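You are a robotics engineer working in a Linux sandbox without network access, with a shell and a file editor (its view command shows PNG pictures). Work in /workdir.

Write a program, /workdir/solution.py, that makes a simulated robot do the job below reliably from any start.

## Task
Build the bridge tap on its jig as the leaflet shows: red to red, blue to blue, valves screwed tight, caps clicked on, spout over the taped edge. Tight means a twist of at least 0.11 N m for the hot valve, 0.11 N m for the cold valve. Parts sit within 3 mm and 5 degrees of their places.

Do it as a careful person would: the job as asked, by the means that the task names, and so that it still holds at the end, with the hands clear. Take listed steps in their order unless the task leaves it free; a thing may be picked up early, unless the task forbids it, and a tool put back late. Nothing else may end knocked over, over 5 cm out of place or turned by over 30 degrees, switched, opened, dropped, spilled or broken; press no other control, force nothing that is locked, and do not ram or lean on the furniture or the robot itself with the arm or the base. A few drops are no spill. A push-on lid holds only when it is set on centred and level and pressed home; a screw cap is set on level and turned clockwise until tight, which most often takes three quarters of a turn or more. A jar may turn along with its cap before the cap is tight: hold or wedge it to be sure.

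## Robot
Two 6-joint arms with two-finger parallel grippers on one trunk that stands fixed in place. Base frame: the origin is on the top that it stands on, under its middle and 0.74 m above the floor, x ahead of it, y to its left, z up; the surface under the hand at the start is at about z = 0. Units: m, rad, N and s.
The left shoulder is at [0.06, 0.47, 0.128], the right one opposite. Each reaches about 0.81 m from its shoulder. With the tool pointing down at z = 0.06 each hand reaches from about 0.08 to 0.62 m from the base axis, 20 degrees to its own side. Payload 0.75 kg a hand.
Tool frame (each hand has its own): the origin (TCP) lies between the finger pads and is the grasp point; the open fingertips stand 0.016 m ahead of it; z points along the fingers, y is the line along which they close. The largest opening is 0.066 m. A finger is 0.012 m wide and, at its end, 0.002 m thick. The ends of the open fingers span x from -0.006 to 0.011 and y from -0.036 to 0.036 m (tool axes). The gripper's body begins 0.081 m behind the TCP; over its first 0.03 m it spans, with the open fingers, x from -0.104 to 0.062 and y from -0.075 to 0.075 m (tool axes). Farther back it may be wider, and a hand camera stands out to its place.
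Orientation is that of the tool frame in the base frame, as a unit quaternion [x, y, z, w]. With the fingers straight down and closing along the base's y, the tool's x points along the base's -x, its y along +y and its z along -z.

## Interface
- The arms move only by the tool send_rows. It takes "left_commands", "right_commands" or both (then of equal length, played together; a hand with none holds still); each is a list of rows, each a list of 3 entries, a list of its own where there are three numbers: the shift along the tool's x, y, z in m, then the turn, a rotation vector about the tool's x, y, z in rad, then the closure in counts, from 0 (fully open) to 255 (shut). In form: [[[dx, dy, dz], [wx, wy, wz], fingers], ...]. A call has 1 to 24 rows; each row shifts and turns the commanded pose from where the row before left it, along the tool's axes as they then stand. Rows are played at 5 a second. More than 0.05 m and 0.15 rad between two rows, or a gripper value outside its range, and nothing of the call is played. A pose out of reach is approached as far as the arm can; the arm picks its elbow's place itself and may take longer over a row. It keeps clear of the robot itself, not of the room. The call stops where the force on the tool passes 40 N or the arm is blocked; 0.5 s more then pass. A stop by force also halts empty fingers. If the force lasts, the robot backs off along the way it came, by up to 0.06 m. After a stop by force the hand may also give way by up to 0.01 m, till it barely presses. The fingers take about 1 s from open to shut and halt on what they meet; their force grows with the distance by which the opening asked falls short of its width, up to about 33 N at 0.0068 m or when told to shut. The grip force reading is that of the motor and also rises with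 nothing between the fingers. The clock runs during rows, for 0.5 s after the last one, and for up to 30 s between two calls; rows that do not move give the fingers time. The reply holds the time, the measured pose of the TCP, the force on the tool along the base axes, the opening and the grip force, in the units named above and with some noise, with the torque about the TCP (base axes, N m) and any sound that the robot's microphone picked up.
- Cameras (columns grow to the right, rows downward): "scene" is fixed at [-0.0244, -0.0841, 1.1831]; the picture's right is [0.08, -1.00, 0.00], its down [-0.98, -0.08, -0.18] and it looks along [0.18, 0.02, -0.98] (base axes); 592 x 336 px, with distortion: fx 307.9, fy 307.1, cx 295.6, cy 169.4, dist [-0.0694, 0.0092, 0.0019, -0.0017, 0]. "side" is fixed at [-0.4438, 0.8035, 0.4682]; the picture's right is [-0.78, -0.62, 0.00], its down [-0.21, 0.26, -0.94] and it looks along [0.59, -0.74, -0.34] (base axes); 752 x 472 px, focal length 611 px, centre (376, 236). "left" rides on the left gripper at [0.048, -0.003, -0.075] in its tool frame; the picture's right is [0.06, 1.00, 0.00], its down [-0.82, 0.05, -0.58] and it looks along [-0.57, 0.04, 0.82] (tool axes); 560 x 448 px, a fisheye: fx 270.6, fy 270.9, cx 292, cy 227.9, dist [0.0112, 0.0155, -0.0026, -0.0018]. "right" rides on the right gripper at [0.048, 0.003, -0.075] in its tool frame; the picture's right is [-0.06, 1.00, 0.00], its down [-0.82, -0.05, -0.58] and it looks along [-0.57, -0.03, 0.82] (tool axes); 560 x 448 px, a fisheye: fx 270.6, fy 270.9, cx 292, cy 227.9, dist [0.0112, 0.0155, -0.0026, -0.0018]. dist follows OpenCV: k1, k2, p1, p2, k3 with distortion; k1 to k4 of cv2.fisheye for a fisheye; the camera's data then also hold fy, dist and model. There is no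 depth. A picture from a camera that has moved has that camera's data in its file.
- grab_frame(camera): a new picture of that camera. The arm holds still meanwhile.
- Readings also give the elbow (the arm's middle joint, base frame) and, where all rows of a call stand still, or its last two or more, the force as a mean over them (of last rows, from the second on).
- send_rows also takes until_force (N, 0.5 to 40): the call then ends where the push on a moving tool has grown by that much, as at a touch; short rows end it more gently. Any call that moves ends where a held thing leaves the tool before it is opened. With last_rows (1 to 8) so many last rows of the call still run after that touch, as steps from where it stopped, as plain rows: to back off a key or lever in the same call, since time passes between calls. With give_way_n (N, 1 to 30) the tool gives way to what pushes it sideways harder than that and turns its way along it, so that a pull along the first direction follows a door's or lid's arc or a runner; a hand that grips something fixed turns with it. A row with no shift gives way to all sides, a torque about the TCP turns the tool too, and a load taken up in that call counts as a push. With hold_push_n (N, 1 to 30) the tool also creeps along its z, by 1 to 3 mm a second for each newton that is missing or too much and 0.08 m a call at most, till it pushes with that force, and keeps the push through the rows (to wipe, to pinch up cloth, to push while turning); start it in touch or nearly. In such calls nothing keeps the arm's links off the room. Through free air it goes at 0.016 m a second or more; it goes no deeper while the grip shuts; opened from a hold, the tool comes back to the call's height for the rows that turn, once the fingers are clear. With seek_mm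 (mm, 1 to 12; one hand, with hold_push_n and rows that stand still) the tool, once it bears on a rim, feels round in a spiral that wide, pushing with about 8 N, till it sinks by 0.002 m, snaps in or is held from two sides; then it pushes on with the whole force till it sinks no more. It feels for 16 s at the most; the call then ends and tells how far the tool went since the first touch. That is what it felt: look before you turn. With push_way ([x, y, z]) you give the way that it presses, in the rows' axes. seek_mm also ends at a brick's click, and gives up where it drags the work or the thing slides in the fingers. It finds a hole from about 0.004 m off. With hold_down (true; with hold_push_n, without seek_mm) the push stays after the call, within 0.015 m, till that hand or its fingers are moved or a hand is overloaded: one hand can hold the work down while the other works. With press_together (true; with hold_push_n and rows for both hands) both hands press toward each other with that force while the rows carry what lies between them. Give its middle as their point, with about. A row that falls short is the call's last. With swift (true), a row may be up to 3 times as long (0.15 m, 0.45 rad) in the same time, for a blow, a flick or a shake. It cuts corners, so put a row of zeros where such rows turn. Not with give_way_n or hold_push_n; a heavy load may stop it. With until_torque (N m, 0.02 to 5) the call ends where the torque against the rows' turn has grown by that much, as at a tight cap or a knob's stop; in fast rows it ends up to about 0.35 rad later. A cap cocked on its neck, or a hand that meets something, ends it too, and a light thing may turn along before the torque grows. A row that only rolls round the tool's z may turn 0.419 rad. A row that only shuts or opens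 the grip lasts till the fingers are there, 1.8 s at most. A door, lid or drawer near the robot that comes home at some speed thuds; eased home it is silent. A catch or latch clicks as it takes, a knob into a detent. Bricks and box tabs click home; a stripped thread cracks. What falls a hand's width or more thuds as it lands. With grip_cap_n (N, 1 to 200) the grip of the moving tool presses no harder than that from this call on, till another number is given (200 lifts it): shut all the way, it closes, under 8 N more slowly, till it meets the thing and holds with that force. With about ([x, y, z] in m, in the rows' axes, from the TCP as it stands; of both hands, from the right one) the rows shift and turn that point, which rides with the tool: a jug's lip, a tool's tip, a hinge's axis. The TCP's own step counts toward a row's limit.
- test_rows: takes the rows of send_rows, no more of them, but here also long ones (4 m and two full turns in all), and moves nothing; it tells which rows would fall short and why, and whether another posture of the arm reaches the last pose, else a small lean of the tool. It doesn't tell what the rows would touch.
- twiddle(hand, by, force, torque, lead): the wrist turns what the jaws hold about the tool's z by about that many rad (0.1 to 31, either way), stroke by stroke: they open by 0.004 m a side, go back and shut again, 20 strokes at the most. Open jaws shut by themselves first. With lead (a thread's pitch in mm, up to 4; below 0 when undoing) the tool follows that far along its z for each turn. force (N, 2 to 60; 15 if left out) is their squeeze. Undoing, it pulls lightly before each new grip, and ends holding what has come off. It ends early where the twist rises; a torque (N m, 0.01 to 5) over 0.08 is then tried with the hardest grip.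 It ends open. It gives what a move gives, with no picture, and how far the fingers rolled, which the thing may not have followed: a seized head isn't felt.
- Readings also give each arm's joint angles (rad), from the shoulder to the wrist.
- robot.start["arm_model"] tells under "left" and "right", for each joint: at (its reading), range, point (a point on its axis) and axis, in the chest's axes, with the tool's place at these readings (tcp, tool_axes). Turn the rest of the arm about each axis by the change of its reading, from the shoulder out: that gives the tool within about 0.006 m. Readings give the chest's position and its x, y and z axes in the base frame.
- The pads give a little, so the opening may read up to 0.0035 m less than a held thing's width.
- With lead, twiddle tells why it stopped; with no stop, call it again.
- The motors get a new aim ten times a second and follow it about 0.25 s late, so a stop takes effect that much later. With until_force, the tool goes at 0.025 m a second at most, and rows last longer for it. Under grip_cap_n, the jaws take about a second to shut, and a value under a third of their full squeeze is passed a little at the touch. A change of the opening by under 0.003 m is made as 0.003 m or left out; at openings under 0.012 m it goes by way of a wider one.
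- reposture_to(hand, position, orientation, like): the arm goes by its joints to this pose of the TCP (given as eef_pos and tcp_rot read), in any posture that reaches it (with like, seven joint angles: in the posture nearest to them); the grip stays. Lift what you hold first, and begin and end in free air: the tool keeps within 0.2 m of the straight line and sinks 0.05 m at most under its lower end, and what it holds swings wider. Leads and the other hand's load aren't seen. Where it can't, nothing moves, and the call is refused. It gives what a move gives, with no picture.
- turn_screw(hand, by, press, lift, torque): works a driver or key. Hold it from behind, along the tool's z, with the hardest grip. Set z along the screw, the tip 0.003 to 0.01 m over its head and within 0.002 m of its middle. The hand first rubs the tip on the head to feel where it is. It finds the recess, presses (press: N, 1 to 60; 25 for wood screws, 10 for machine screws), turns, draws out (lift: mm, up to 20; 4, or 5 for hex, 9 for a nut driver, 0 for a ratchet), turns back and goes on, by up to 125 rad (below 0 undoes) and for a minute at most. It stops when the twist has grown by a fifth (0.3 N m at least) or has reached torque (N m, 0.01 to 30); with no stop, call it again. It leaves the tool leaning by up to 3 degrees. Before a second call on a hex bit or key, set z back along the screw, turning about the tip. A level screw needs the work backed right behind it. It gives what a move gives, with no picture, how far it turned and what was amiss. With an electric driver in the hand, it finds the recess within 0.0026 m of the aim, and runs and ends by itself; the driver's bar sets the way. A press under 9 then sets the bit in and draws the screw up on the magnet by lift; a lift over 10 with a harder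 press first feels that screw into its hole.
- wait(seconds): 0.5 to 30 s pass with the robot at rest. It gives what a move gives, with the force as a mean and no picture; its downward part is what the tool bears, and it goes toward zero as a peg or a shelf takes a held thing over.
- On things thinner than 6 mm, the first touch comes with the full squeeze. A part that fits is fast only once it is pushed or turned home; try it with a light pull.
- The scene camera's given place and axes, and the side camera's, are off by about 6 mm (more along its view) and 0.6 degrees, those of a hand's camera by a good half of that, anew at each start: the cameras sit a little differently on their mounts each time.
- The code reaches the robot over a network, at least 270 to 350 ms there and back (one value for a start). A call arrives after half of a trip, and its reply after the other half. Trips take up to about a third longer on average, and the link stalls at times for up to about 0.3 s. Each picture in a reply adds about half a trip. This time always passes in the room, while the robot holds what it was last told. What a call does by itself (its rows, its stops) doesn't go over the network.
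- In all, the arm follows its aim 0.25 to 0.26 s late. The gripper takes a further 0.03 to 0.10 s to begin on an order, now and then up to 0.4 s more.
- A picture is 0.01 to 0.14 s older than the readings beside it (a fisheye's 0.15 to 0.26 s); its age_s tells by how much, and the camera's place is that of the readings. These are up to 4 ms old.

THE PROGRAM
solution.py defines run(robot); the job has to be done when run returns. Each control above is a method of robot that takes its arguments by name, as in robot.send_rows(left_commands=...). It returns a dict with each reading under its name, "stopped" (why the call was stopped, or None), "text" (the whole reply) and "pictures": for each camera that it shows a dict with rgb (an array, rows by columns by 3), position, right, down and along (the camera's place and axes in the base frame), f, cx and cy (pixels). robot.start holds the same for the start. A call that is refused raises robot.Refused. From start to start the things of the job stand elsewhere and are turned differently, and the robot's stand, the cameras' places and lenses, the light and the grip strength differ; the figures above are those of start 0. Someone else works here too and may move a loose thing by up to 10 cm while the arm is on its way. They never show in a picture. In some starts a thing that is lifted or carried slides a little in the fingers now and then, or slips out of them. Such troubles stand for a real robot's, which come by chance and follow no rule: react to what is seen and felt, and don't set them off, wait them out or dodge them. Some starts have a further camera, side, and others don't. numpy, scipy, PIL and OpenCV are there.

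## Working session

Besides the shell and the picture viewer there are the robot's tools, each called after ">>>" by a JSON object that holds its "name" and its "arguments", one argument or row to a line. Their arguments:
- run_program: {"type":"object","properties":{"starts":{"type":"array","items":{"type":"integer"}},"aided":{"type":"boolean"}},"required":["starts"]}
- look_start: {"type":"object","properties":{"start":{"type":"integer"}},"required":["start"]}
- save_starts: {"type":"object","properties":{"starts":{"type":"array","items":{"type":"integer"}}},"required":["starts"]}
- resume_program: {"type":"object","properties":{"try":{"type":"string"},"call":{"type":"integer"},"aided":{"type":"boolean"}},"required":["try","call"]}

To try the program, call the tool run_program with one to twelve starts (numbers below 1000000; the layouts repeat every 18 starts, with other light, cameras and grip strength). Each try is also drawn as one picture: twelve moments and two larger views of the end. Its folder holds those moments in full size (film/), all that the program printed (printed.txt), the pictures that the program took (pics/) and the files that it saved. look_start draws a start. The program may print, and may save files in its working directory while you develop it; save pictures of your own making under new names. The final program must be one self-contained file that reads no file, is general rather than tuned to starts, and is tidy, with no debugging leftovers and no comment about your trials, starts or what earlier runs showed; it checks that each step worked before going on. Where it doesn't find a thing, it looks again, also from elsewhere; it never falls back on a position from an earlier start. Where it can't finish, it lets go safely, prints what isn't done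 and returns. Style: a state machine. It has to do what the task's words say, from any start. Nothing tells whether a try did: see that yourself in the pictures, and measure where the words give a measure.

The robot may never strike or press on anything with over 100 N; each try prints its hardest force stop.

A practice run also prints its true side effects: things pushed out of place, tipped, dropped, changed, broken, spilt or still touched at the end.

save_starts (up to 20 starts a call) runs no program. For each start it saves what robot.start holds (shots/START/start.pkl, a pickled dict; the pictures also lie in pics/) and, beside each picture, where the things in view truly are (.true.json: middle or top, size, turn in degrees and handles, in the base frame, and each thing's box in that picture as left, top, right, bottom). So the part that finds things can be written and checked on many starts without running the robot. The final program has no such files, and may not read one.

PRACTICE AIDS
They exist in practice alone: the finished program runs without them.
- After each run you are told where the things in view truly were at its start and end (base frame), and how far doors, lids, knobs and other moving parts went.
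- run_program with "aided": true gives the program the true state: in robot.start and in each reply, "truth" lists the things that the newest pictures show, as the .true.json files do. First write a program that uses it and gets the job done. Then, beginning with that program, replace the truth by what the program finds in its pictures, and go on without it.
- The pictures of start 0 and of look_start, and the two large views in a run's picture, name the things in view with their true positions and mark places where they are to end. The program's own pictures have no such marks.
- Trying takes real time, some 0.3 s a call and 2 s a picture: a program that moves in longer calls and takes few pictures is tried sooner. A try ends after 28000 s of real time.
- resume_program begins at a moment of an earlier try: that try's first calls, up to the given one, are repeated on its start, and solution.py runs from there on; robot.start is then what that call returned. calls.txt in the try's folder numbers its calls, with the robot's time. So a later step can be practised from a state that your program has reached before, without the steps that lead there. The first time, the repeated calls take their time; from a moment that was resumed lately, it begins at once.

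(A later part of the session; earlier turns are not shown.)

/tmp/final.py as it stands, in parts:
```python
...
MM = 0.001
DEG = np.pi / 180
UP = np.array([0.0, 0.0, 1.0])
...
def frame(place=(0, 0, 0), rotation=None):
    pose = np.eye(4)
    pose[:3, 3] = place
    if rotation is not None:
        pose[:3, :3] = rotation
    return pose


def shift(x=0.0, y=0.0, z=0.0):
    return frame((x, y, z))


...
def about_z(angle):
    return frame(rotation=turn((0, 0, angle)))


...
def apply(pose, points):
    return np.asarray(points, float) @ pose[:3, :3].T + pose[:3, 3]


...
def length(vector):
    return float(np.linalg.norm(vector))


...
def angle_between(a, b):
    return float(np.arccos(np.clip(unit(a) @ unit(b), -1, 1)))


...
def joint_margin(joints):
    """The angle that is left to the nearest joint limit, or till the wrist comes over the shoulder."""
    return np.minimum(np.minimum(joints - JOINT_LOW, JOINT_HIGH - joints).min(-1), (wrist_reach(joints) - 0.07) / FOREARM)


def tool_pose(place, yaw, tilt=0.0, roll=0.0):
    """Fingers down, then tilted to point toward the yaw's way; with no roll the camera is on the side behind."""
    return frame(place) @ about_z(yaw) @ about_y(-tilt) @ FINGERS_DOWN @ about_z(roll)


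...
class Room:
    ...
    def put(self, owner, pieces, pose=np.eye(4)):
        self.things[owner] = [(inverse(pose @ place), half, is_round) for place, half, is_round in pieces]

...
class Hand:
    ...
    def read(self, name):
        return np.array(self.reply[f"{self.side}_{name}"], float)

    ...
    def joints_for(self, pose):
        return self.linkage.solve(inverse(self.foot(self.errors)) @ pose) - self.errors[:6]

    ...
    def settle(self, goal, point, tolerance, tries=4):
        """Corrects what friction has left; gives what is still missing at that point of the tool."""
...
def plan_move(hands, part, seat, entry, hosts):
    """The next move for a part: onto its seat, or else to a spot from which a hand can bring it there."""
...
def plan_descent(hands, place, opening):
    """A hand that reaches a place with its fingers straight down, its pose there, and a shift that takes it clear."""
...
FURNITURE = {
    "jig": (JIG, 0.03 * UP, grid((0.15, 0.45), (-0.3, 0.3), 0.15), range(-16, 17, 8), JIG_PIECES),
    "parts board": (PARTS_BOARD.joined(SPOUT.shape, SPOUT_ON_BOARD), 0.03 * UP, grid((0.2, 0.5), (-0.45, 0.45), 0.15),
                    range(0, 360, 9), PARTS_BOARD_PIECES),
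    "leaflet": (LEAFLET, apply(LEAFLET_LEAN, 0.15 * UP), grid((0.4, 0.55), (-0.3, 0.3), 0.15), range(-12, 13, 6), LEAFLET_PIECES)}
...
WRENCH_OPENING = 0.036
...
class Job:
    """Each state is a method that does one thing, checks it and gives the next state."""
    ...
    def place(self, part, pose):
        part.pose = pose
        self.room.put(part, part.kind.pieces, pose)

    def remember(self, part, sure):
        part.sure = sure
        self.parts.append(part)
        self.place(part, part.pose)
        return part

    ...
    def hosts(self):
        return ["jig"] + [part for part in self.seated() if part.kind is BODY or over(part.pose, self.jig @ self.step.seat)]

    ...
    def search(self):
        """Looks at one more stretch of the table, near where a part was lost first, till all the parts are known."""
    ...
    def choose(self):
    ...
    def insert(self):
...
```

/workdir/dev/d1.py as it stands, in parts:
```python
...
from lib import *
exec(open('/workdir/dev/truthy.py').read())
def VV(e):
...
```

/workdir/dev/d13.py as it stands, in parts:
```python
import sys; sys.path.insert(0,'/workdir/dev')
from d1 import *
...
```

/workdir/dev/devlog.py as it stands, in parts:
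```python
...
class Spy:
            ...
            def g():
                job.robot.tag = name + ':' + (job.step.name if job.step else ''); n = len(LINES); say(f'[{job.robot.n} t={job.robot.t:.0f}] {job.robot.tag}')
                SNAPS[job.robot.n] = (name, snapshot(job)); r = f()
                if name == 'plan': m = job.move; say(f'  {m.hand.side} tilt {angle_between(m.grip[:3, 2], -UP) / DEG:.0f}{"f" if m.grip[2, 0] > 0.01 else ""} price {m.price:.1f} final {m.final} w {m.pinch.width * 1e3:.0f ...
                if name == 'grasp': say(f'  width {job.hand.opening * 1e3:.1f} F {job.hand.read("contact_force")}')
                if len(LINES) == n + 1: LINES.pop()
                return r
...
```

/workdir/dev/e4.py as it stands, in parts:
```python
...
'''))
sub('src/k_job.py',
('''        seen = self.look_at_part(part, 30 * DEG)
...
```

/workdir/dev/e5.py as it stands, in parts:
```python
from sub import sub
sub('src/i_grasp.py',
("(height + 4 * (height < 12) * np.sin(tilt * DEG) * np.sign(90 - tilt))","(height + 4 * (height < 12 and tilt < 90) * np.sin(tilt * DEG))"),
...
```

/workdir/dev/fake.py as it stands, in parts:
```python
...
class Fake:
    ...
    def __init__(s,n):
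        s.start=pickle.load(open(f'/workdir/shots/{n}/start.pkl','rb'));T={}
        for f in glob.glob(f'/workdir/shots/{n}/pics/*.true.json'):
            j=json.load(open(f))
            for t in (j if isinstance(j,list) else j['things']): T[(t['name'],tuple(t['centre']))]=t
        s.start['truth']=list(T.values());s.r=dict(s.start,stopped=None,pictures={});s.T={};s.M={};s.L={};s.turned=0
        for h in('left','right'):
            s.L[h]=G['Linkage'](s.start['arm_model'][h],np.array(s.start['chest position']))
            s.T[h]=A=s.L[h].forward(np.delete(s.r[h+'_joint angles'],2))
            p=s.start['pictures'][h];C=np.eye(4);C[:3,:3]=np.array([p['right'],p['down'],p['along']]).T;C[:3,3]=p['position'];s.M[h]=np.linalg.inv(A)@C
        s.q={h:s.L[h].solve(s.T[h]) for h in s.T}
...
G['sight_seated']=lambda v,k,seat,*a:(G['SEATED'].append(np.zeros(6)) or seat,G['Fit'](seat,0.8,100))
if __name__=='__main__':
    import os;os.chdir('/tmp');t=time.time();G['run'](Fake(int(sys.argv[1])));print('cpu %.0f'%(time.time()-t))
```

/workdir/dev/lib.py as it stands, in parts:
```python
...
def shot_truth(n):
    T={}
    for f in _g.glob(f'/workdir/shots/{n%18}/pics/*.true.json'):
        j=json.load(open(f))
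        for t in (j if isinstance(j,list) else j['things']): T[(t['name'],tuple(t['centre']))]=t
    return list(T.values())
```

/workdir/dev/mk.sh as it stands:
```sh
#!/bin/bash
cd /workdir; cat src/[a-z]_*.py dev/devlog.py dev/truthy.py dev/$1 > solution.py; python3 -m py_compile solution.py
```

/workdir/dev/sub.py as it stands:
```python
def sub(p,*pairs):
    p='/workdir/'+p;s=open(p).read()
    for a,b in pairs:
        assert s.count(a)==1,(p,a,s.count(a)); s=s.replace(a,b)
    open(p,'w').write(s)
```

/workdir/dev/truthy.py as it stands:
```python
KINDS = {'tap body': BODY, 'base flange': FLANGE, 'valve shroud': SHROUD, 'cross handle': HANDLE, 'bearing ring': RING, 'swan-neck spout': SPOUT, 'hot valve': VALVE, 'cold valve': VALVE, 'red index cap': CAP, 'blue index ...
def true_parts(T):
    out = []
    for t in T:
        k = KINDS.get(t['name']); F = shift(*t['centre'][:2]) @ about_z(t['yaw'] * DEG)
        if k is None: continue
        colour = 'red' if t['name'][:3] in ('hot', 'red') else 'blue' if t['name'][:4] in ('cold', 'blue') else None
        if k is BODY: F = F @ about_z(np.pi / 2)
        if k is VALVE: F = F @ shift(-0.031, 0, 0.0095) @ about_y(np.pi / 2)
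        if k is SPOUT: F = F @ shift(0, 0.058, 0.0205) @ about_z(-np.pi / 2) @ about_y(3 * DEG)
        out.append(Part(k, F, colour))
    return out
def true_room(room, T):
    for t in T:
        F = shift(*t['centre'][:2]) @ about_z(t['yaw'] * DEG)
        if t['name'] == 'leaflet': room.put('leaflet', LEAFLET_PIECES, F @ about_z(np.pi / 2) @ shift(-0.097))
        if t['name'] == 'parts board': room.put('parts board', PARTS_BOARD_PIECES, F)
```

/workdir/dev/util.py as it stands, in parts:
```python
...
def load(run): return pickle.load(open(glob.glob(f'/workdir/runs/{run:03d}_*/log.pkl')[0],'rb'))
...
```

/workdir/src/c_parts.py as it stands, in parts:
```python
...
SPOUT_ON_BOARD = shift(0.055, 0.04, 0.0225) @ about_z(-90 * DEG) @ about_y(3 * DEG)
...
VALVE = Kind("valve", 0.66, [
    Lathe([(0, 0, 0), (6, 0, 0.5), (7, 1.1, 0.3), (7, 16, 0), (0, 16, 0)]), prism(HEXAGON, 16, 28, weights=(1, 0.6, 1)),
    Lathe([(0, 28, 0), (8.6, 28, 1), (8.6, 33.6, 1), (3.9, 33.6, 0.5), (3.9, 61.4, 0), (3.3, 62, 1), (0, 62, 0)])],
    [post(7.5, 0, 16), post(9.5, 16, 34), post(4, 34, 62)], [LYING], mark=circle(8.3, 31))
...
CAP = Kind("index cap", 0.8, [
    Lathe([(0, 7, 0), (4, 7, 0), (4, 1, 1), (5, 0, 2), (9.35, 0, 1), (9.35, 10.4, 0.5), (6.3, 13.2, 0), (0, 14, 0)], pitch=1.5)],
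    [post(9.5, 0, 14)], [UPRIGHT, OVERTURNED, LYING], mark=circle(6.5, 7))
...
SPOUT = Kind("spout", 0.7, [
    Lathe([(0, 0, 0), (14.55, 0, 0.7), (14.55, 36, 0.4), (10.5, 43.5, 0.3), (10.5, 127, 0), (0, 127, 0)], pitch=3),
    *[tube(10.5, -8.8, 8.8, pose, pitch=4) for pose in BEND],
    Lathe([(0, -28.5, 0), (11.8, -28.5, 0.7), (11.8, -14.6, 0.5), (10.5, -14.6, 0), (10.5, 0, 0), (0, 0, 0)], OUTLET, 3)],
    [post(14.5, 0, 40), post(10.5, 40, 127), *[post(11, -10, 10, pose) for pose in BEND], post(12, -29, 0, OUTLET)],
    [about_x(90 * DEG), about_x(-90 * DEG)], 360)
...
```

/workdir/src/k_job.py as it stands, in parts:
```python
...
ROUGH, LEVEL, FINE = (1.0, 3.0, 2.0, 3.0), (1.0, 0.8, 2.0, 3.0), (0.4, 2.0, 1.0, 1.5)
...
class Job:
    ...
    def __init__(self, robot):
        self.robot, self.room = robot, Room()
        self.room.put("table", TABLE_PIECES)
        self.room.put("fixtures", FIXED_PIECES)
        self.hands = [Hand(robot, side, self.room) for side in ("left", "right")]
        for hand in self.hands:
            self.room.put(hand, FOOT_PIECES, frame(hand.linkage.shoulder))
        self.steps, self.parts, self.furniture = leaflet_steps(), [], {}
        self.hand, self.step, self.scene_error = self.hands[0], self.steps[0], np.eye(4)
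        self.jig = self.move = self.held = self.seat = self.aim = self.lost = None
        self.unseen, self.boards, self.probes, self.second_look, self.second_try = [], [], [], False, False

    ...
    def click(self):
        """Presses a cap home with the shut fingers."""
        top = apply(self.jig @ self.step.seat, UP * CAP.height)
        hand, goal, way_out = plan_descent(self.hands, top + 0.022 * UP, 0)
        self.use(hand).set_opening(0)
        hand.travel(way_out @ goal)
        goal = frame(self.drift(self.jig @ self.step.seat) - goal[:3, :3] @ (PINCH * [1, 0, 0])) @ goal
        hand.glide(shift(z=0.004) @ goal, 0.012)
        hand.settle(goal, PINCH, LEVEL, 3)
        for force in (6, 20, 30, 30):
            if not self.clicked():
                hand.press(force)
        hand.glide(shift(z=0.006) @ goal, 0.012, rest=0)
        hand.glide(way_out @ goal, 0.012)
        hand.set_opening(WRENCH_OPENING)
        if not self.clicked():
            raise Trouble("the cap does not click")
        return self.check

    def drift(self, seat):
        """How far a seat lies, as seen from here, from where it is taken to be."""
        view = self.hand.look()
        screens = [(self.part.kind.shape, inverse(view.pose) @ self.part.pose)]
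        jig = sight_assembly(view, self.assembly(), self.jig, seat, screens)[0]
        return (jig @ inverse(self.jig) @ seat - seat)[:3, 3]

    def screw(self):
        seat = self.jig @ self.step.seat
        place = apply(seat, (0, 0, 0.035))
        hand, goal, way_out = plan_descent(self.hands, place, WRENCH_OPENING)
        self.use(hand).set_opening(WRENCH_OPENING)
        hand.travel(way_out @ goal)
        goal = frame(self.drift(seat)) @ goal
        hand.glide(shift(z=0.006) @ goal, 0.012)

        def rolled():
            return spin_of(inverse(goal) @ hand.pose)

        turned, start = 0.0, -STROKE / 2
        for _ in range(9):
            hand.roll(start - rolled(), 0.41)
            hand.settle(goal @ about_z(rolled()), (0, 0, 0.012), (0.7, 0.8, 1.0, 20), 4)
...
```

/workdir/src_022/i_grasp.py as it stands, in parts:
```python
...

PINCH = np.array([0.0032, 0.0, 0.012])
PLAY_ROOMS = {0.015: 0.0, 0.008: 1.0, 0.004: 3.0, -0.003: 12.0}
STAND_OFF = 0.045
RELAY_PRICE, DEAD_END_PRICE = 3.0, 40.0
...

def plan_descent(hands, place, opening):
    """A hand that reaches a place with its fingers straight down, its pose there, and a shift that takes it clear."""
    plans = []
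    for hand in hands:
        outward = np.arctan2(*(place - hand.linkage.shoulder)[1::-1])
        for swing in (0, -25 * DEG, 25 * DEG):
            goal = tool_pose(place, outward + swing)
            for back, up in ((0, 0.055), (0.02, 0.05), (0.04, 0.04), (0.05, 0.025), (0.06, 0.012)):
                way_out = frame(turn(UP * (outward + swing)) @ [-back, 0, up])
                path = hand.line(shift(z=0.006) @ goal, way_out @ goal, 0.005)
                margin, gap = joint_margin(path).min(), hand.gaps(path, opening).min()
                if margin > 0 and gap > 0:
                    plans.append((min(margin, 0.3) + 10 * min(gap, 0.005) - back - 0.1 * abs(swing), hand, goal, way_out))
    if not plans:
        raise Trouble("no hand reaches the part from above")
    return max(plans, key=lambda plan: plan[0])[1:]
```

```bash
cd /workdir && cat > dev/mc.py <<'E'
"""planning feasibility over layouts with perturbed calibration"""
import sys; sys.path.insert(0,'/workdir/dev')
from lib import *
import re,glob
exec(open('/workdir/dev/truthy.py').read())
array=np.array
FUR={};ERR=[]
for f in sorted(glob.glob('/workdir/runs/*/trace.txt')):
    s=int(re.search(r'start(\d+)',f).group(1))
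    for l in open(f):
        if l.startswith('furniture'): FUR[s%18]=eval(l[10:])
for f in sorted(glob.glob('/workdir/runs/0[12]*/trace.txt')):
    txt=open(f).read();m=re.search(r'^jig \[[^\]]*\] \[([^\]]*)\] \[([^\]]*)\]',txt,re.M)
    if m:
        e=[np.array(g.split(),float)*1e-3 for g in m.groups()]
        if all(len(x)==18 for x in e): ERR.append(e)
class R:
    class Refused(Exception): pass
    def __init__(s,n): s.start=pickle.load(open(f'/workdir/shots/{n}/start.pkl','rb'))
def make(n,rng):
    job=Job(R(n))
    for h,e in zip(job.hands,ERR[rng.integers(len(ERR))]): h.errors=e.copy()
    off=frame(rng.normal(size=3)*[0.002,0.002,0])
    for name,(xy,yaw) in FUR[n].items():
        job.furniture[name]=off@shift(*xy*MM)@about_z(yaw*DEG);job.room.put(name,FURNITURE[name][-1],job.furniture[name])
    job.jig=job.furniture['jig']
    for p in true_parts(shot_truth(n)):
        p.pose=off@p.pose if p.kind is not SPOUT else job.furniture['parts board']@SPOUT_ON_BOARD
        job.remember(p,True)
    return job
def trial(n,rng):
    job=make(n,rng);out=[]
    while job.choose()!=job.finish:
        st=job.step;txt=''
        try:
            for k in range(4):
                m=plan_move(job.hands,job.part,job.jig@st.seat,st.entry,job.hosts())
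                txt+=f'{m.hand.side[0]}{m.price:.0f}'
                job.place(job.part,m.goal)
                if m.final: break
            else: txt+='LOOP'
        except Trouble as t: txt+='FAIL'
        job.place(job.part,job.jig@st.seat)
        if st.kind in (VALVE,CAP):
            try: plan_descent(job.hands,apply(job.jig@st.seat,(0,0,0.035 if st.kind is VALVE else 0.036)),WRENCH_OPENING*(st.kind is VALVE))
            except Trouble: txt+='NODESC'
        st.done=True;out.append(txt)
    return out
if __name__=='__main__':
    print(len(ERR))
    for n in map(int,sys.argv[2:]):
        rng=np.random.default_rng(n)
        for k in range(int(sys.argv[1])): print(n,' '.join(trial(n,rng)),flush=True)
E
cd dev; (timeout 560 python3 mc.py 6 0 1 2 3 4 5 6 7 8 > /tmp/mc0.txt 2>&1 &); timeout 560 python3 mc.py 6 9 10 11 12 13 14 15 16 17 > /tmp/mc1.txt 2>&1; sleep 15; cat /tmp/mc0.txt /tmp/mc1.txt
```

```text
44
0 l1 l0 l0 r5r1 l3 l0 r1 l0 r1 r3l0 l1 l3 r2
0 l1 l0 l0 r5r1 r3 l0 r1 l0 r1 r3l0 l1 l3 r2
0 l1 l0 l0 r4 l3 l0 r1 l0 r1 r3l0 l1 l3 r2
0 l0 l0 l0 r5r1 l3 l0 r1 l0 r1 r3l0 l1 l3 r2
0 l1 l0 l0 r5r1 r3 l0 r1 l0 r1 r3l0 l1 l3 r2
0 l1 l0 l0 r5r1 l3 l0 r1 l0 r1 r3l0 l1 l3 r2
1 l1 l2 l1 r2 r5r1 l0 r0 r1 r3 l0 r1 r1 r2
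1 l1 l2 l1 r2 r5r1 l0 r0 r2 r3 l1 r1 r1 r2
1 l1 l2 l1 r2 r5r1 l0 r0 r2 r3 l0 r1 r1 r2
1 l1 l2 l1 r2 r5r1 l0 r0 r1 r3 l0 r1 r1 r2
1 l1 l2 l1 r2 r5r1 l0 r0 r1 r3 l1 r1 r1 r2
1 l1 l2 l1 r2 r5r1 l0 r0 r1 r3 l1 r1 r1 r2
2 l0 r0 l1 r1 r3 l0 r2 r3l0 r1 l0 r0 r1 r2
2 l0 r0 l1 r1 r3 l0 r2 r3l0 r1 l0 r0 r1 r2
2 l0 r0 l1 r1 r3 l0 r2 r3l0 r1 l0 r0 r1 r2
2 l0 r0 l1 r1 r3 l0 r2 r3l0 r1 l0 r0 r1 r2
2 l0 r0 l1 r1 r3 l0 r2 r3l0 r1 l0 r0 r1 r2
2 l0 r0 l1 r1 r3 l0 r2 r3l0 r1 l0 r0 r1 r2
3 l0 l0 l1 l4 r5l1 l1 l1 l2 r0 l0 r1 l0 r2
3 l0 l0 l1 r4 r5l1 l0 l1 l2 r1 l0 r1 l0 r2
3 l0 l0 l1 l4 r5l1 l0 l1 l2 r1 l0 r1 l0 r2
3 l0 l0 l1 l4 r5l1 l0 l1 l2 r1 l0 r1 l0 r2
3 l0 l0 l1 l4 r5l1 l0 l1 l2 r1 l0 r1 l0 r2
3 l0 l0 l1 r4 r5l1 l0 l1 l2 r1 l0 r1 l0 r2
4 l0 l0 l0 r5r1 l3 l0 r0 r3l0 r1 l0 r1 l0 r2
4 l0 l0 l0 r5l1 l3 l0 r0 r3l0 r1 l0 r0 l0 r2
4 l0 l0 l1 r5l1 l3 l0 r0 r3l0 r1 l0 r0 l0 r2
4 l0 l0 l1 r5l1 l3 l0 r0 r3l0 r1 l0 r0 l0 r2
4 l0 l0 l0 r5l1 l3 l0 r0 r3l0 r1 l0 r0 l0 r2
4 l0 l0 l1 r5l1 l3 l0 r0 r3l0 r1 l0 r0 l0 r2
5 l0 r0 l1 r1 r5r1 l0 r1 r3l0 r1 r3 l3 l0 r2
5 l0 r0 l1 r2 r5r1 l0 r1 r4l0 r1 r3 l3 l0 r2
5 l0 r0 l1 r1 r5r1 l0 r1 r4l0 r1 r3 l3 l0 r2
5 l0 r0 l1 r1 r5r1 l0 r1 r3l0 r1 r2 l3 l0 r2
5 l0 r0 l1 r1 r5r1 l0 r1 r3l0 r1 r3 l3 l1 r2
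5 l0 r0 l1 r1 r5r1 l0 r1 r4l0 r1 r3 l3 l0 r2
6 l0 l0 l1 l2 r6l1 l0 r0 l2 r0 r5 r0 l0 r2
6 l0 l0 l0 l2 r6l1 l0 r0 l2 r0 r5 r0 l0 r2
6 l0 l0 l1 l2 r6l1 l0 r0 l2 r0 r5 r0 l0 r2
6 l0 l0 l1 l2 r7l1 l0 r0 l2 r0 r5 r0 l0 r2
6 l0 l0 l0 l2 r6l1 l0 r0 l2 r0 r5 r0 l0 r2
6 l0 l0 l0 l2 r6l1 l0 r0 l2 r0 r5 r0 l0 r2
7 l0 l2 l2 r1 l3 l0 r0 r3 r1 r1 r1 l1 r2
7 l0 l2 l2 r1 l3 l0 r0 r3 r1 r1 r1 l1 r2
7 l0 l2 l2 r1 l3 l0 r0 r3 r1 r1 r1 l1 r2
7 l0 l2 l2 r1 l3 l0 r0 r3 r1 r1 r1 l1 r2
7 l0 l2 l2 r1 l3 l0 r0 r3 r1 r1 r1 l1 r2
7 l0 l2 l2 r1 l3 l0 r0 r3 r1 r1 r1 l1 r2
8 l0 r1 l1 l11l1 r2 l0 r0 r4l0 r1 r2 r0 r0 r2
8 l0 r1 l1 l11l1 r2 l0 r0 r4l0 r1 r2 r0 r0 r2
8 l0 r1 l1 l11l1 r2 l0 r0 r4l0 r1 r2 r0 r0 r2
8 l0 r1 l1 l11l1 r2 l0 r0 r4l0 r1 r2 r0 r0 r2
44
9 l0 r0 l1 r1 r1 l1 r0 r4l0 r0 r3 r0 l1 r2
9 l0 r0 l1 r1 r1 l1 r0 r4l0 r0 r3 r0 l1 r2
9 l0 r0 l1 r1 r1 l1 r0 r4l0 r0 r3 r0 l1 r2
9 l0 r0 l1 r0 r1 l1 r0 r4l0 r0 r3 r0 l1 r2
9 l0 r0 l1 r0 r1 l1 r0 r4l0 r0 r3 r0 l0 r2
9 l0 r0 l1 r0 r1 l1 r0 r4l0 r0 r3 r0 l1 r2
10 l2 l0 l0 r1 r2 l1 r0 l1 r1 r4l0 r0 l0 r2
10 l2 l0 l0 r1 r2 l1 r0 l1 r1 r3l0 r0 l0 r2
10 l2 l0 l0 r1 r2 l1 r0 l1 r1 r3l0 r0 l0 r2
10 l2 l0 l0 r1 r2 l1 r0 l1 r1 r3l0 r0 l0 r2
10 l2 l0 l0 r1 r2 l1 r0 l1 r1 r3l0 r0 l0 r2
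10 l2 l0 l0 r1 r2 l1 r0 l1 r1 r3l0 r0 l0 r2
11 l1 l1 l1 r5l1 l5l1 l0 r0 r3l0 r0 r3 r0 l1 r2
11 l1 l1 l1 r5l1 r5l1 l0 r0 r3l0 r0 r2 r0 l1 r2
11 l1 l1 l1 r5l1 r5l1 l0 r0 r3l0 r0 r2 r0 r1 r2
11 l1 l1 l1 r6l1 r5l1 l0 r0 r3l0 r0 r3 r0 l1 r2
11 l1 l1 l1 r5l1 r5l1 l0 r0 r3l0 r0 r3 r0 l1 r2
11 l1 l1 l1 r6l1 r6l1 l0 r0 r3l0 r0 r3 r0 l1 r2
12 l0 r1 l1 r3 r1 l0 r0 l2 r2 r3 r0 l0 r2
12 l0 r1 l1 r3 r1 l0 r0 l2 r2 r2 r0 l1 r2
12 l0 r1 l1 r3 r1 l0 r0 l2 r2 r3 r0 l0 r2
12 l0 r1 l1 r3 r1 l0 r0 l2 r2 r2 r0 l1 r2
12 l0 r1 l1 r3 r1 l0 r0 l2 r2 r3 r0 l1 r2
12 l0 r1 l1 r3 r1 l0 r0 l2 r2 r3 r0 l0 r2
13 l2 r0 l1 r1 r1 l0 r0 r4l0 r0 l2 r1 l1 r2
13 l2 r0 l1 r1 r1 l0 r0 r4l0 r0 l2 r1 l1 r2
13 l2 r0 l1 r1 r1 l0 r0 r4l0 r0 l2 r1 l1 r2
13 l2 r0 l1 r1 r1 l0 r0 r4l0 r0 r2 r1 l1 r2
13 l2 r0 l1 r1 r1 l0 r0 r4l0 r0 r2 r1 l1 r2
13 l2 r0 l1 r1 r1 l0 r0 r4l0 r0 l2 r1 l1 r2
14 l0 l0 l0 r1 r3 l1 l1 l0 l1 l2 r1NODESC l0 r2
14 l0 l0 l0 r1 r3 l1 l1 l0 l0 l2 r1NODESC l0 r2
14 l0 l0 l0 r1 r3 l1 l1 l0 l1 l2 r1NODESC l0 r2
14 l0 l0 l0 r1 r3 l1 l1 l0 l1 l2 r1NODESC l0 r2
14 l0 l0 l0 r1 r3 l1 l1 l0 l1 l2 r1NODESC l0 r2
14 l0 l0 l0 r1 r3 l1 l1 l0 l1 l2 r1NODESC l0 r2
15 l0 r1 l1 r1 r1 l0 r0 r4l0 r0 l0 r0 r1 r2
15 l0 r1 l1 r1 r1 l0 r0 r4l0 r0 l0 r0 r1 r2
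15 l0 r1 l0 r1 r1 l0 r0 r4l0 r0 l0 r0 r1 r2
15 l0 r1 l1 r1 r1 l0 r0 r4l0 r0 l0 r0 r1 r2
15 l0 r1 l1 r1 r1 l0 r0 r4l0 r0 l0 r0 r1 r2
15 l0 r1 l1 r1 r1 l0 r0 r4l0 r0 l0 r0 r1 r2
16 l0 l1 l1 r15r1 r1 l0 r0 r4l0 r0 r3 r1 l0 r2
16 l0 l1 l1 r15r1 r1 l0 r0 r4l0 r0 r2 r1 r0 r2
16 l0 l1 l1 r15r1 r1 l0 r0 r4l0 r0 r2 r1 r0 r2
16 l0 l1 l1 r15r1 r1 l0 r0 r4l0 r0 r2 r1 r0 r2
16 l0 l1 l1 r15r1 r1 l0 r0 r4l0 r0 r3 r1 l0 r2
16 l0 l1 l1 r15r1 r1 l0 r0 r4l0 r0 r3 r1 l0 r2
17 l0 l1 l1 r3 r2 l0 r0 r3l0 r3 r2 r0 l1 r2
17 l0 l1 l1 l4 r2 l0 r0 r3l0 r3 r2 r0 l1 r2
17 l0 l1 l1 l4 r2 l0 r0 r3l0 r3 r2 r0 l1 r2
17 l0 l2 l1 r2 r2 l0 r0 r3l0 r3 r2 r0 l2 r2
17 l0 l1 l1 l4 r2 l0 r0 l4 r3 r3 r0 l1 r2
17 l0 l1 l1 r3 r2 l0 r0 r3l0 r3 r2 r0 l1 r2
```

```bash
cd /workdir && grep -c "click:index" runs/0{15,19,22}_*/trace.txt | grep -v ":0"; echo; grep -h "insert:index cap" -A6 runs/022_*/trace.txt | grep "hold_push" | cut -c1-130 | awk '{print $3, $4, $5, $6}' | sort | uniq -c; grep -h "snap\|click" runs/022_*/trace.txt | grep "#" | cut -c1-170 | head -30
```

```text
runs/015_start67/trace.txt:2
runs/022_start73/trace.txt:1
runs/022_start78/trace.txt:2
runs/022_start87/trace.txt:1

      1 12} ['heard: snap'] F=[-0.3,
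      1 12} ['heard: snap'] F=[-1.4,
      1 12} ['heard: snap'] F=[-3.2,
      1 12} [] F=[-0.1, 1.1,
      1 12} [] F=[-0.4, -3.1,
      1 12} [] F=[-0.5, -1.3,
      1 12} [] F=[-0.8, 0.3,
      1 12} [] F=[-1.1, 1.8,
      1 12} [] F=[-1.4, -0.1,
      1 12} [] F=[-1.4, 1.1,
      1 12} [] F=[-1.8, -2.3,
      1 12} [] F=[0.0, -1.2,
      1 12} [] F=[0.2, 2.2,
      1 12} [] F=[0.8, 4.0,
      1 12} [] F=[0.9, 1.2,
      1 12} [] F=[1.0, 1.3,
      1 12} [] F=[1.1, -1.6,
      1 12} [] F=[1.3, 0.0,
      1 12} [] F=[1.5, -1.5,
      1 12} [] F=[1.6, 2.1,
      1 12} [] F=[1.7, -2.5,
      1 12} [] F=[1.9, 4.7,
      1 12} [] F=[3.1, 4.8,
      1 12} [] F=[3.9, 4.1,
      1 1} [] F=[-0.1, -1.4,
      1 1} [] F=[-0.1, -2.4,
      1 1} [] F=[-0.1, 0.2,
      1 1} [] F=[-0.2, -0.6,
      1 1} [] F=[-0.3, 0.8,
      1 1} [] F=[-0.3, 1.9,
      1 1} [] F=[-0.5, -3.8,
      1 1} [] F=[-0.7, -0.7,
      1 1} [] F=[-0.7, 0.8,
      1 1} [] F=[-0.8, -2.4,
      1 1} [] F=[-0.8, 0.5,
      1 1} [] F=[-0.9, -3.3,
      1 1} [] F=[-1.3, 1.7,
      1 1} [] F=[-1.9, -4.1,
      1 1} [] F=[-1.9, 2.7,
      1 1} [] F=[-2.0, -8.3,
      1 1} [] F=[-2.1, -4.3,
      1 1} [] F=[-2.2, -6.2,
      1 1} [] F=[-2.5, 4.7,
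      1 1} [] F=[-3.1, -6.0,
      1 1} [] F=[-3.3, -6.9,
      1 1} [] F=[0.6, 0.5,
      2 1} [] F=[0.6, 1.0,
      2 21} ['heard: snap'] F=[-0.2,
      1 21} ['heard: snap'] F=[-0.3,
      2 21} ['heard: snap'] F=[-0.8,
      1 21} ['heard: snap'] F=[-1.1,
      1 21} ['heard: snap'] F=[-1.2,
      1 21} ['heard: snap'] F=[-1.3,
      2 21} ['heard: snap'] F=[-1.5,
      1 21} ['heard: snap'] F=[-2.8,
      1 21} ['heard: snap'] F=[0.1,
      1 21} ['heard: snap'] F=[0.4,
      1 21} ['heard: snap'] F=[0.6,
      1 21} ['heard: snap'] F=[5.0,
      1 21} [] F=[-0.4, -1.3,
      1 21} [] F=[-0.6, 0.7,
      1 21} [] F=[-0.7, 0.5,
      1 21} [] F=[-2.0, -6.2,
      1 21} [] F=[0.2, -2.1,
      1 21} [] F=[1.7, 3.5,
      1 29} ['heard: snap'] F=[-0.4,
      1 29} ['heard: snap'] F=[-0.7,
      1 29} [] F=[-1.7, -6.1,
      1 29} [] F=[-2.0, 4.7,
      1 29} [] F=[-3.3, -5.9,
      1 29} [] F=[0.0, 0.3,
  #469 {'hold_push_n': 30} ['heard: snap'] F=[-0.8, -2.2, 32.8] w=0.0 z=0.2105
  #495 {'hold_push_n': 21} ['heard: snap'] F=[0.1, -3.6, 23.7] w=0.0174 z=0.201
  #493 {'hold_push_n': 21} ['heard: snap'] F=[-0.2, 0.8, 23.5] w=0.0177 z=0.1981
  #519 {'hold_push_n': 21} ['heard: snap'] F=[5.0, 4.3, 22.5] w=0.0179 z=0.1983
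  #491 {'hold_push_n': 12} ['heard: snap'] F=[-3.2, 5.0, 11.9] w=0.0175 z=0.1974
  #520 {'hold_push_n': 21} ['heard: snap'] F=[-0.8, -5.0, 22.9] w=0.0179 z=0.2009
  #489 {'hold_push_n': 21} ['heard: snap'] F=[0.6, 1.2, 18.8] w=0.0177 z=0.1989
  #525 {'hold_push_n': 21} ['heard: snap'] F=[-0.8, 3.2, 17.2] w=0.0179 z=0.2017
  #476 {'hold_push_n': 20} ['heard: snap'] F=[-1.2, 1.4, 22.6] w=0.0 z=0.2082
  #513 {'hold_push_n': 20} ['heard: snap'] F=[0.5, 2.5, 21.5] w=0.0 z=0.2094
  #493 {'hold_push_n': 21} ['heard: snap'] F=[-2.8, -4.6, 20.2] w=0.0179 z=0.203
  #516 {'hold_push_n': 21} ['heard: snap'] F=[0.4, 0.6, 22.9] w=0.0178 z=0.2002
  #478 {'hold_push_n': 21} ['heard: snap'] F=[-1.5, -3.5, 21.6] w=0.0177 z=0.2037
  #509 {'hold_push_n': 21} ['heard: snap'] F=[-1.1, -0.8, 23.2] w=0.0173 z=0.2024
  #493 {'hold_push_n': 21} ['heard: snap'] F=[-0.3, 0.3, 20.2] w=0.0176 z=0.1972
  #521 {'hold_push_n': 21} ['heard: snap'] F=[-0.2, -0.7, 21.5] w=0.0178 z=0.1979
  #571 {'hold_push_n': 29} ['heard: snap'] F=[-0.7, -4.2, 28.8] w=0.0175 z=0.1961
  #597 {'hold_push_n': 21} ['heard: snap'] F=[-1.3, -3.1, 23.5] w=0.0178 z=0.2006
  #517 {'hold_push_n': 12} ['heard: snap'] F=[-1.4, 3.5, 14.9] w=0.0179 z=0.2009
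  #547 {'hold_push_n': 29} ['heard: snap'] F=[-0.4, -0.4, 30.3] w=0.0179 z=0.1988
  #510 {'hold_push_n': 21} ['heard: snap'] F=[-1.5, 2.5, 22.0] w=0.0182 z=0.1979
  #555 {'hold_push_n': 30} ['heard: snap'] F=[-1.9, -2.2, 32.6] w=0.0 z=0.2103
  #600 {'hold_push_n': 21} ['heard: snap'] F=[-1.2, -1.1, 19.2] w=0.018 z=0.1961
  #629 {'hold_push_n': 12} ['heard: snap'] F=[-0.3, -0.3, 14.4] w=0.018 z=0.1997
```

```bash
cd /workdir && python3 - <<'E'
import sys;sys.path.insert(0,'dev')
from sub import sub
sub('src/i_grasp.py',('''def plan_descent(hands, place, opening):
    """A hand that reaches a place with its fingers straight down, its pose there, and a shift that takes it clear."""
''','''def plan_descent(hands, place, opening, point=np.zeros(3), tilts=(0,)):
    """A hand that brings a point of its tool to a place from above, its pose there, and a shift that takes it clear."""
'''),('''        for swing in (0, -25 * DEG, 25 * DEG):
            goal = tool_pose(place, outward + swing)
''','''        for swing, tilt in ((swing * DEG, tilt * DEG) for swing in (0, -25, 25) for tilt in tilts):
            goal = tool_pose(place, outward + swing, tilt) @ frame(-point)
'''),('''                    plans.append((min(margin, 0.3) + 10 * min(gap, 0.005) - back - 0.1 * abs(swing), hand, goal, way_out))
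''','''                    worth = min(margin, 0.3) + 10 * min(gap, 0.005) - back - 0.1 * abs(swing) - tilt
                    plans.append((worth, hand, goal, way_out))
'''),('''PINCH = np.array([0.0032, 0.0, 0.012])
''','''PINCH = np.array([0.0032, 0.0, 0.012])
FINGERTIP = np.array([0.0032, 0.0, 0.016])
'''))
sub('src/k_job.py',('''        top = apply(self.jig @ self.step.seat, UP * CAP.height)
        hand, goal, way_out = plan_descent(self.hands, top + 0.022 * UP, 0)
''','''        seat = self.jig @ self.step.seat
        hand, goal, way_out = plan_descent(self.hands, apply(seat, UP * (CAP.height + 0.006)), 0, FINGERTIP, (0, 7, 14))
'''),('''        goal = frame(self.drift(self.jig @ self.step.seat) - goal[:3, :3] @ (PINCH * [1, 0, 0])) @ goal
''','''        goal = frame(self.drift(seat)) @ goal
'''),('''        hand.settle(goal, PINCH, LEVEL, 3)
        for force in (6, 20''','''        hand.settle(goal, FINGERTIP, LEVEL, 3)
        for force in (6, 20'''))
sub('dev/mc.py',('''            try: plan_descent(job.hands,apply(job.jig@st.seat,(0,0,0.035 if st.kind is VALVE else 0.036)),WRENCH_OPENING*(st.kind is VALVE))
''','''            try:
                h,g,w=plan_descent(job.hands,apply(job.jig@st.seat,(0,0,0.035)),WRENCH_OPENING) if st.kind is VALVE else plan_descent(job.hands,apply(job.jig@st.seat,(0,0,0.02)),0,FINGERTIP,(0,7,14))
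                txt+='(%s t%.0f m%.2f b%.0f)'%(h.side[0],angle_between(g[:3,2],-UP)/DEG,joint_margin(h.joints_for(g)),length(w[:2,3])*1e3)
'''))
E
cd dev; (timeout 560 python3 mc.py 1 0 1 2 3 4 5 6 7 8 > /tmp/mc0.txt 2>&1 &); timeout 560 python3 mc.py 1 9 10 11 12 13 15 16 17 > /tmp/mc1.txt 2>&1; python3 mc.py 6 14 >> /tmp/mc1.txt;  cat /tmp/mc0.txt /tmp/mc1.txt
```

```text
44
0 l1 l0 l0 r5r1(l t0 m0.77 b0) l3(r t0 m0.60 b0) l0 r1 l0 r1 r3l0(l t0 m0.58 b0) l1(r t0 m0.39 b40) l3 r2
1 l1 l2 l1 r2(l t0 m0.63 b0) r5r1(r t0 m0.79 b0) l0 r0 r1 r3 l0(l t0 m0.43 b20) r1(r t0 m0.60 b0) r1 r2
2 l0 r0 l1 r1(l t0 m0.65 b0) r3(r t0 m0.65 b0) l0 r2 r3l0 r1 l0(l t0 m0.44 b20) r0(r t0 m0.45 b20) r1 r2
3 l0 l0 l1 l4(l t0 m0.77 b0) r5l1(l t0 m0.52 b0) l1 l1 l2 r0 l0(l t0 m0.59 b0) r1(l t0 m0.29 b50) l0 r2
4 l0 l0 l0 r5r1(l t0 m0.71 b0) l3(r t0 m0.59 b0) l0 r0 r3l0 r1 l0(l t0 m0.53 b0) r1(r t0 m0.38 b40) l0 r2
5 l0 r0 l1 r1(l t0 m0.64 b0) r5r1(r t0 m0.61 b0) l0 r1 r3l0 r1 r3(l t0 m0.44 b20) l3(r t0 m0.41 b40) l0 r2
6 l0 l0 l1 l2(l t0 m0.74 b0) r6l1(r t0 m0.58 b0) l0 r0 l2 r0 r5(l t0 m0.56 b0) r0(r t0 m0.38 b40) l0 r2
7 l0 l2 l2 r1(l t0 m0.61 b0) l3(r t0 m0.73 b0) l0 r0 r3 r1 r1(l t0 m0.40 b40) r1(r t0 m0.55 b0) l1 r2
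8 l0 r1 l1 l11l1(l t0 m0.65 b0) r2(r t0 m0.70 b0) l0 r0 r4l0 r1 r2(l t0 m0.46 b20) r0(r t0 m0.51 b0) r0 r2
44
9 l0 r0 l1 r1(l t0 m0.64 b0) r1(r t0 m0.67 b0) l1 r0 r4l0 r0 r3(l t0 m0.44 b20) r0(r t0 m0.47 b20) l1 r2
10 l2 l0 l0 r1(l t0 m0.71 b0) r2(r t0 m0.59 b0) l1 r0 l1 r1 r4l0(l t0 m0.53 b0) r0(r t0 m0.38 b40) l0 r2
11 l1 l1 l1 r5l1(l t0 m0.60 b0) l5l1(r t0 m0.65 b0) l0 r0 r3l0 r0 r3(l t0 m0.40 b40) r0(r t0 m0.45 b20) l1 r2
12 l0 r1 l1 r3(l t0 m0.65 b0) r1(r t0 m0.64 b0) l0 r0 l2 r2 r3(l t0 m0.45 b20) r0(r t0 m0.44 b20) l0 r2
13 l2 r0 l1 r1(l t0 m0.61 b0) r1(r t0 m0.66 b0) l0 r0 r4l0 r0 l2(l t0 m0.42 b40) r1(r t0 m0.46 b20) l1 r2
15 l0 r1 l1 r1(l t0 m0.62 b0) r1(r t0 m0.62 b0) l0 r0 r4l0 r0 l0(l t0 m0.42 b40) r0(r t0 m0.43 b20) r1 r2
16 l0 l1 l1 r15r1(l t0 m0.66 b0) r1(r t0 m0.63 b0) l0 r0 r4l0 r0 r3(l t0 m0.46 b20) r1(r t0 m0.43 b20) l0 r2
17 l0 l1 l1 r3(l t0 m0.61 b0) r2(r t0 m0.64 b0) l0 r0 r3l0 r3 r2(l t0 m0.41 b40) r0(r t0 m0.45 b20) l1 r2
44
14 l0 l0 l0 r1(l t0 m0.78 b0) r3(l t0 m0.32 b40) l1 l1 l0 l1 l2(l t0 m0.59 b0) r1(l t7 m0.27 b50) l0 r2
14 l0 l0 l0 r1(l t0 m0.78 b0) r3(l t0 m0.35 b20) l1 l1 l0 l0 l2(l t0 m0.60 b0) r1(l t7 m0.30 b50) l0 r2
14 l0 l0 l0 r1(l t0 m0.77 b0) r3(l t0 m0.29 b50) l1 l1 l0 l1 l2(l t0 m0.58 b0) r1(l t7 m0.24 b60) l0 r2
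14 l0 l0 l0 r1(l t0 m0.73 b0) r3(l t0 m0.34 b40) l1 l1 l0 l1 l2(l t0 m0.54 b0) r1(l t7 m0.29 b50) l0 r2
14 l0 l0 l0 r1(l t0 m0.74 b0) r3(l t0 m0.33 b40) l1 l1 l0 l1 l2(l t0 m0.55 b0) r1(l t7 m0.28 b50) l0 r2
14 l0 l0 l0 r1(l t0 m0.75 b0) r3(l t0 m0.33 b40) l1 l1 l0 l1 l2(l t0 m0.57 b0) r1(l t7 m0.28 b50) l0 r2
```

```bash
cd /workdir && dev/mk.sh aided.py && cd dev && timeout 300 python3 fake.py 0; cd ..; rm -rf src_023; cp -r src src_023
```

```text
cpu 27
```

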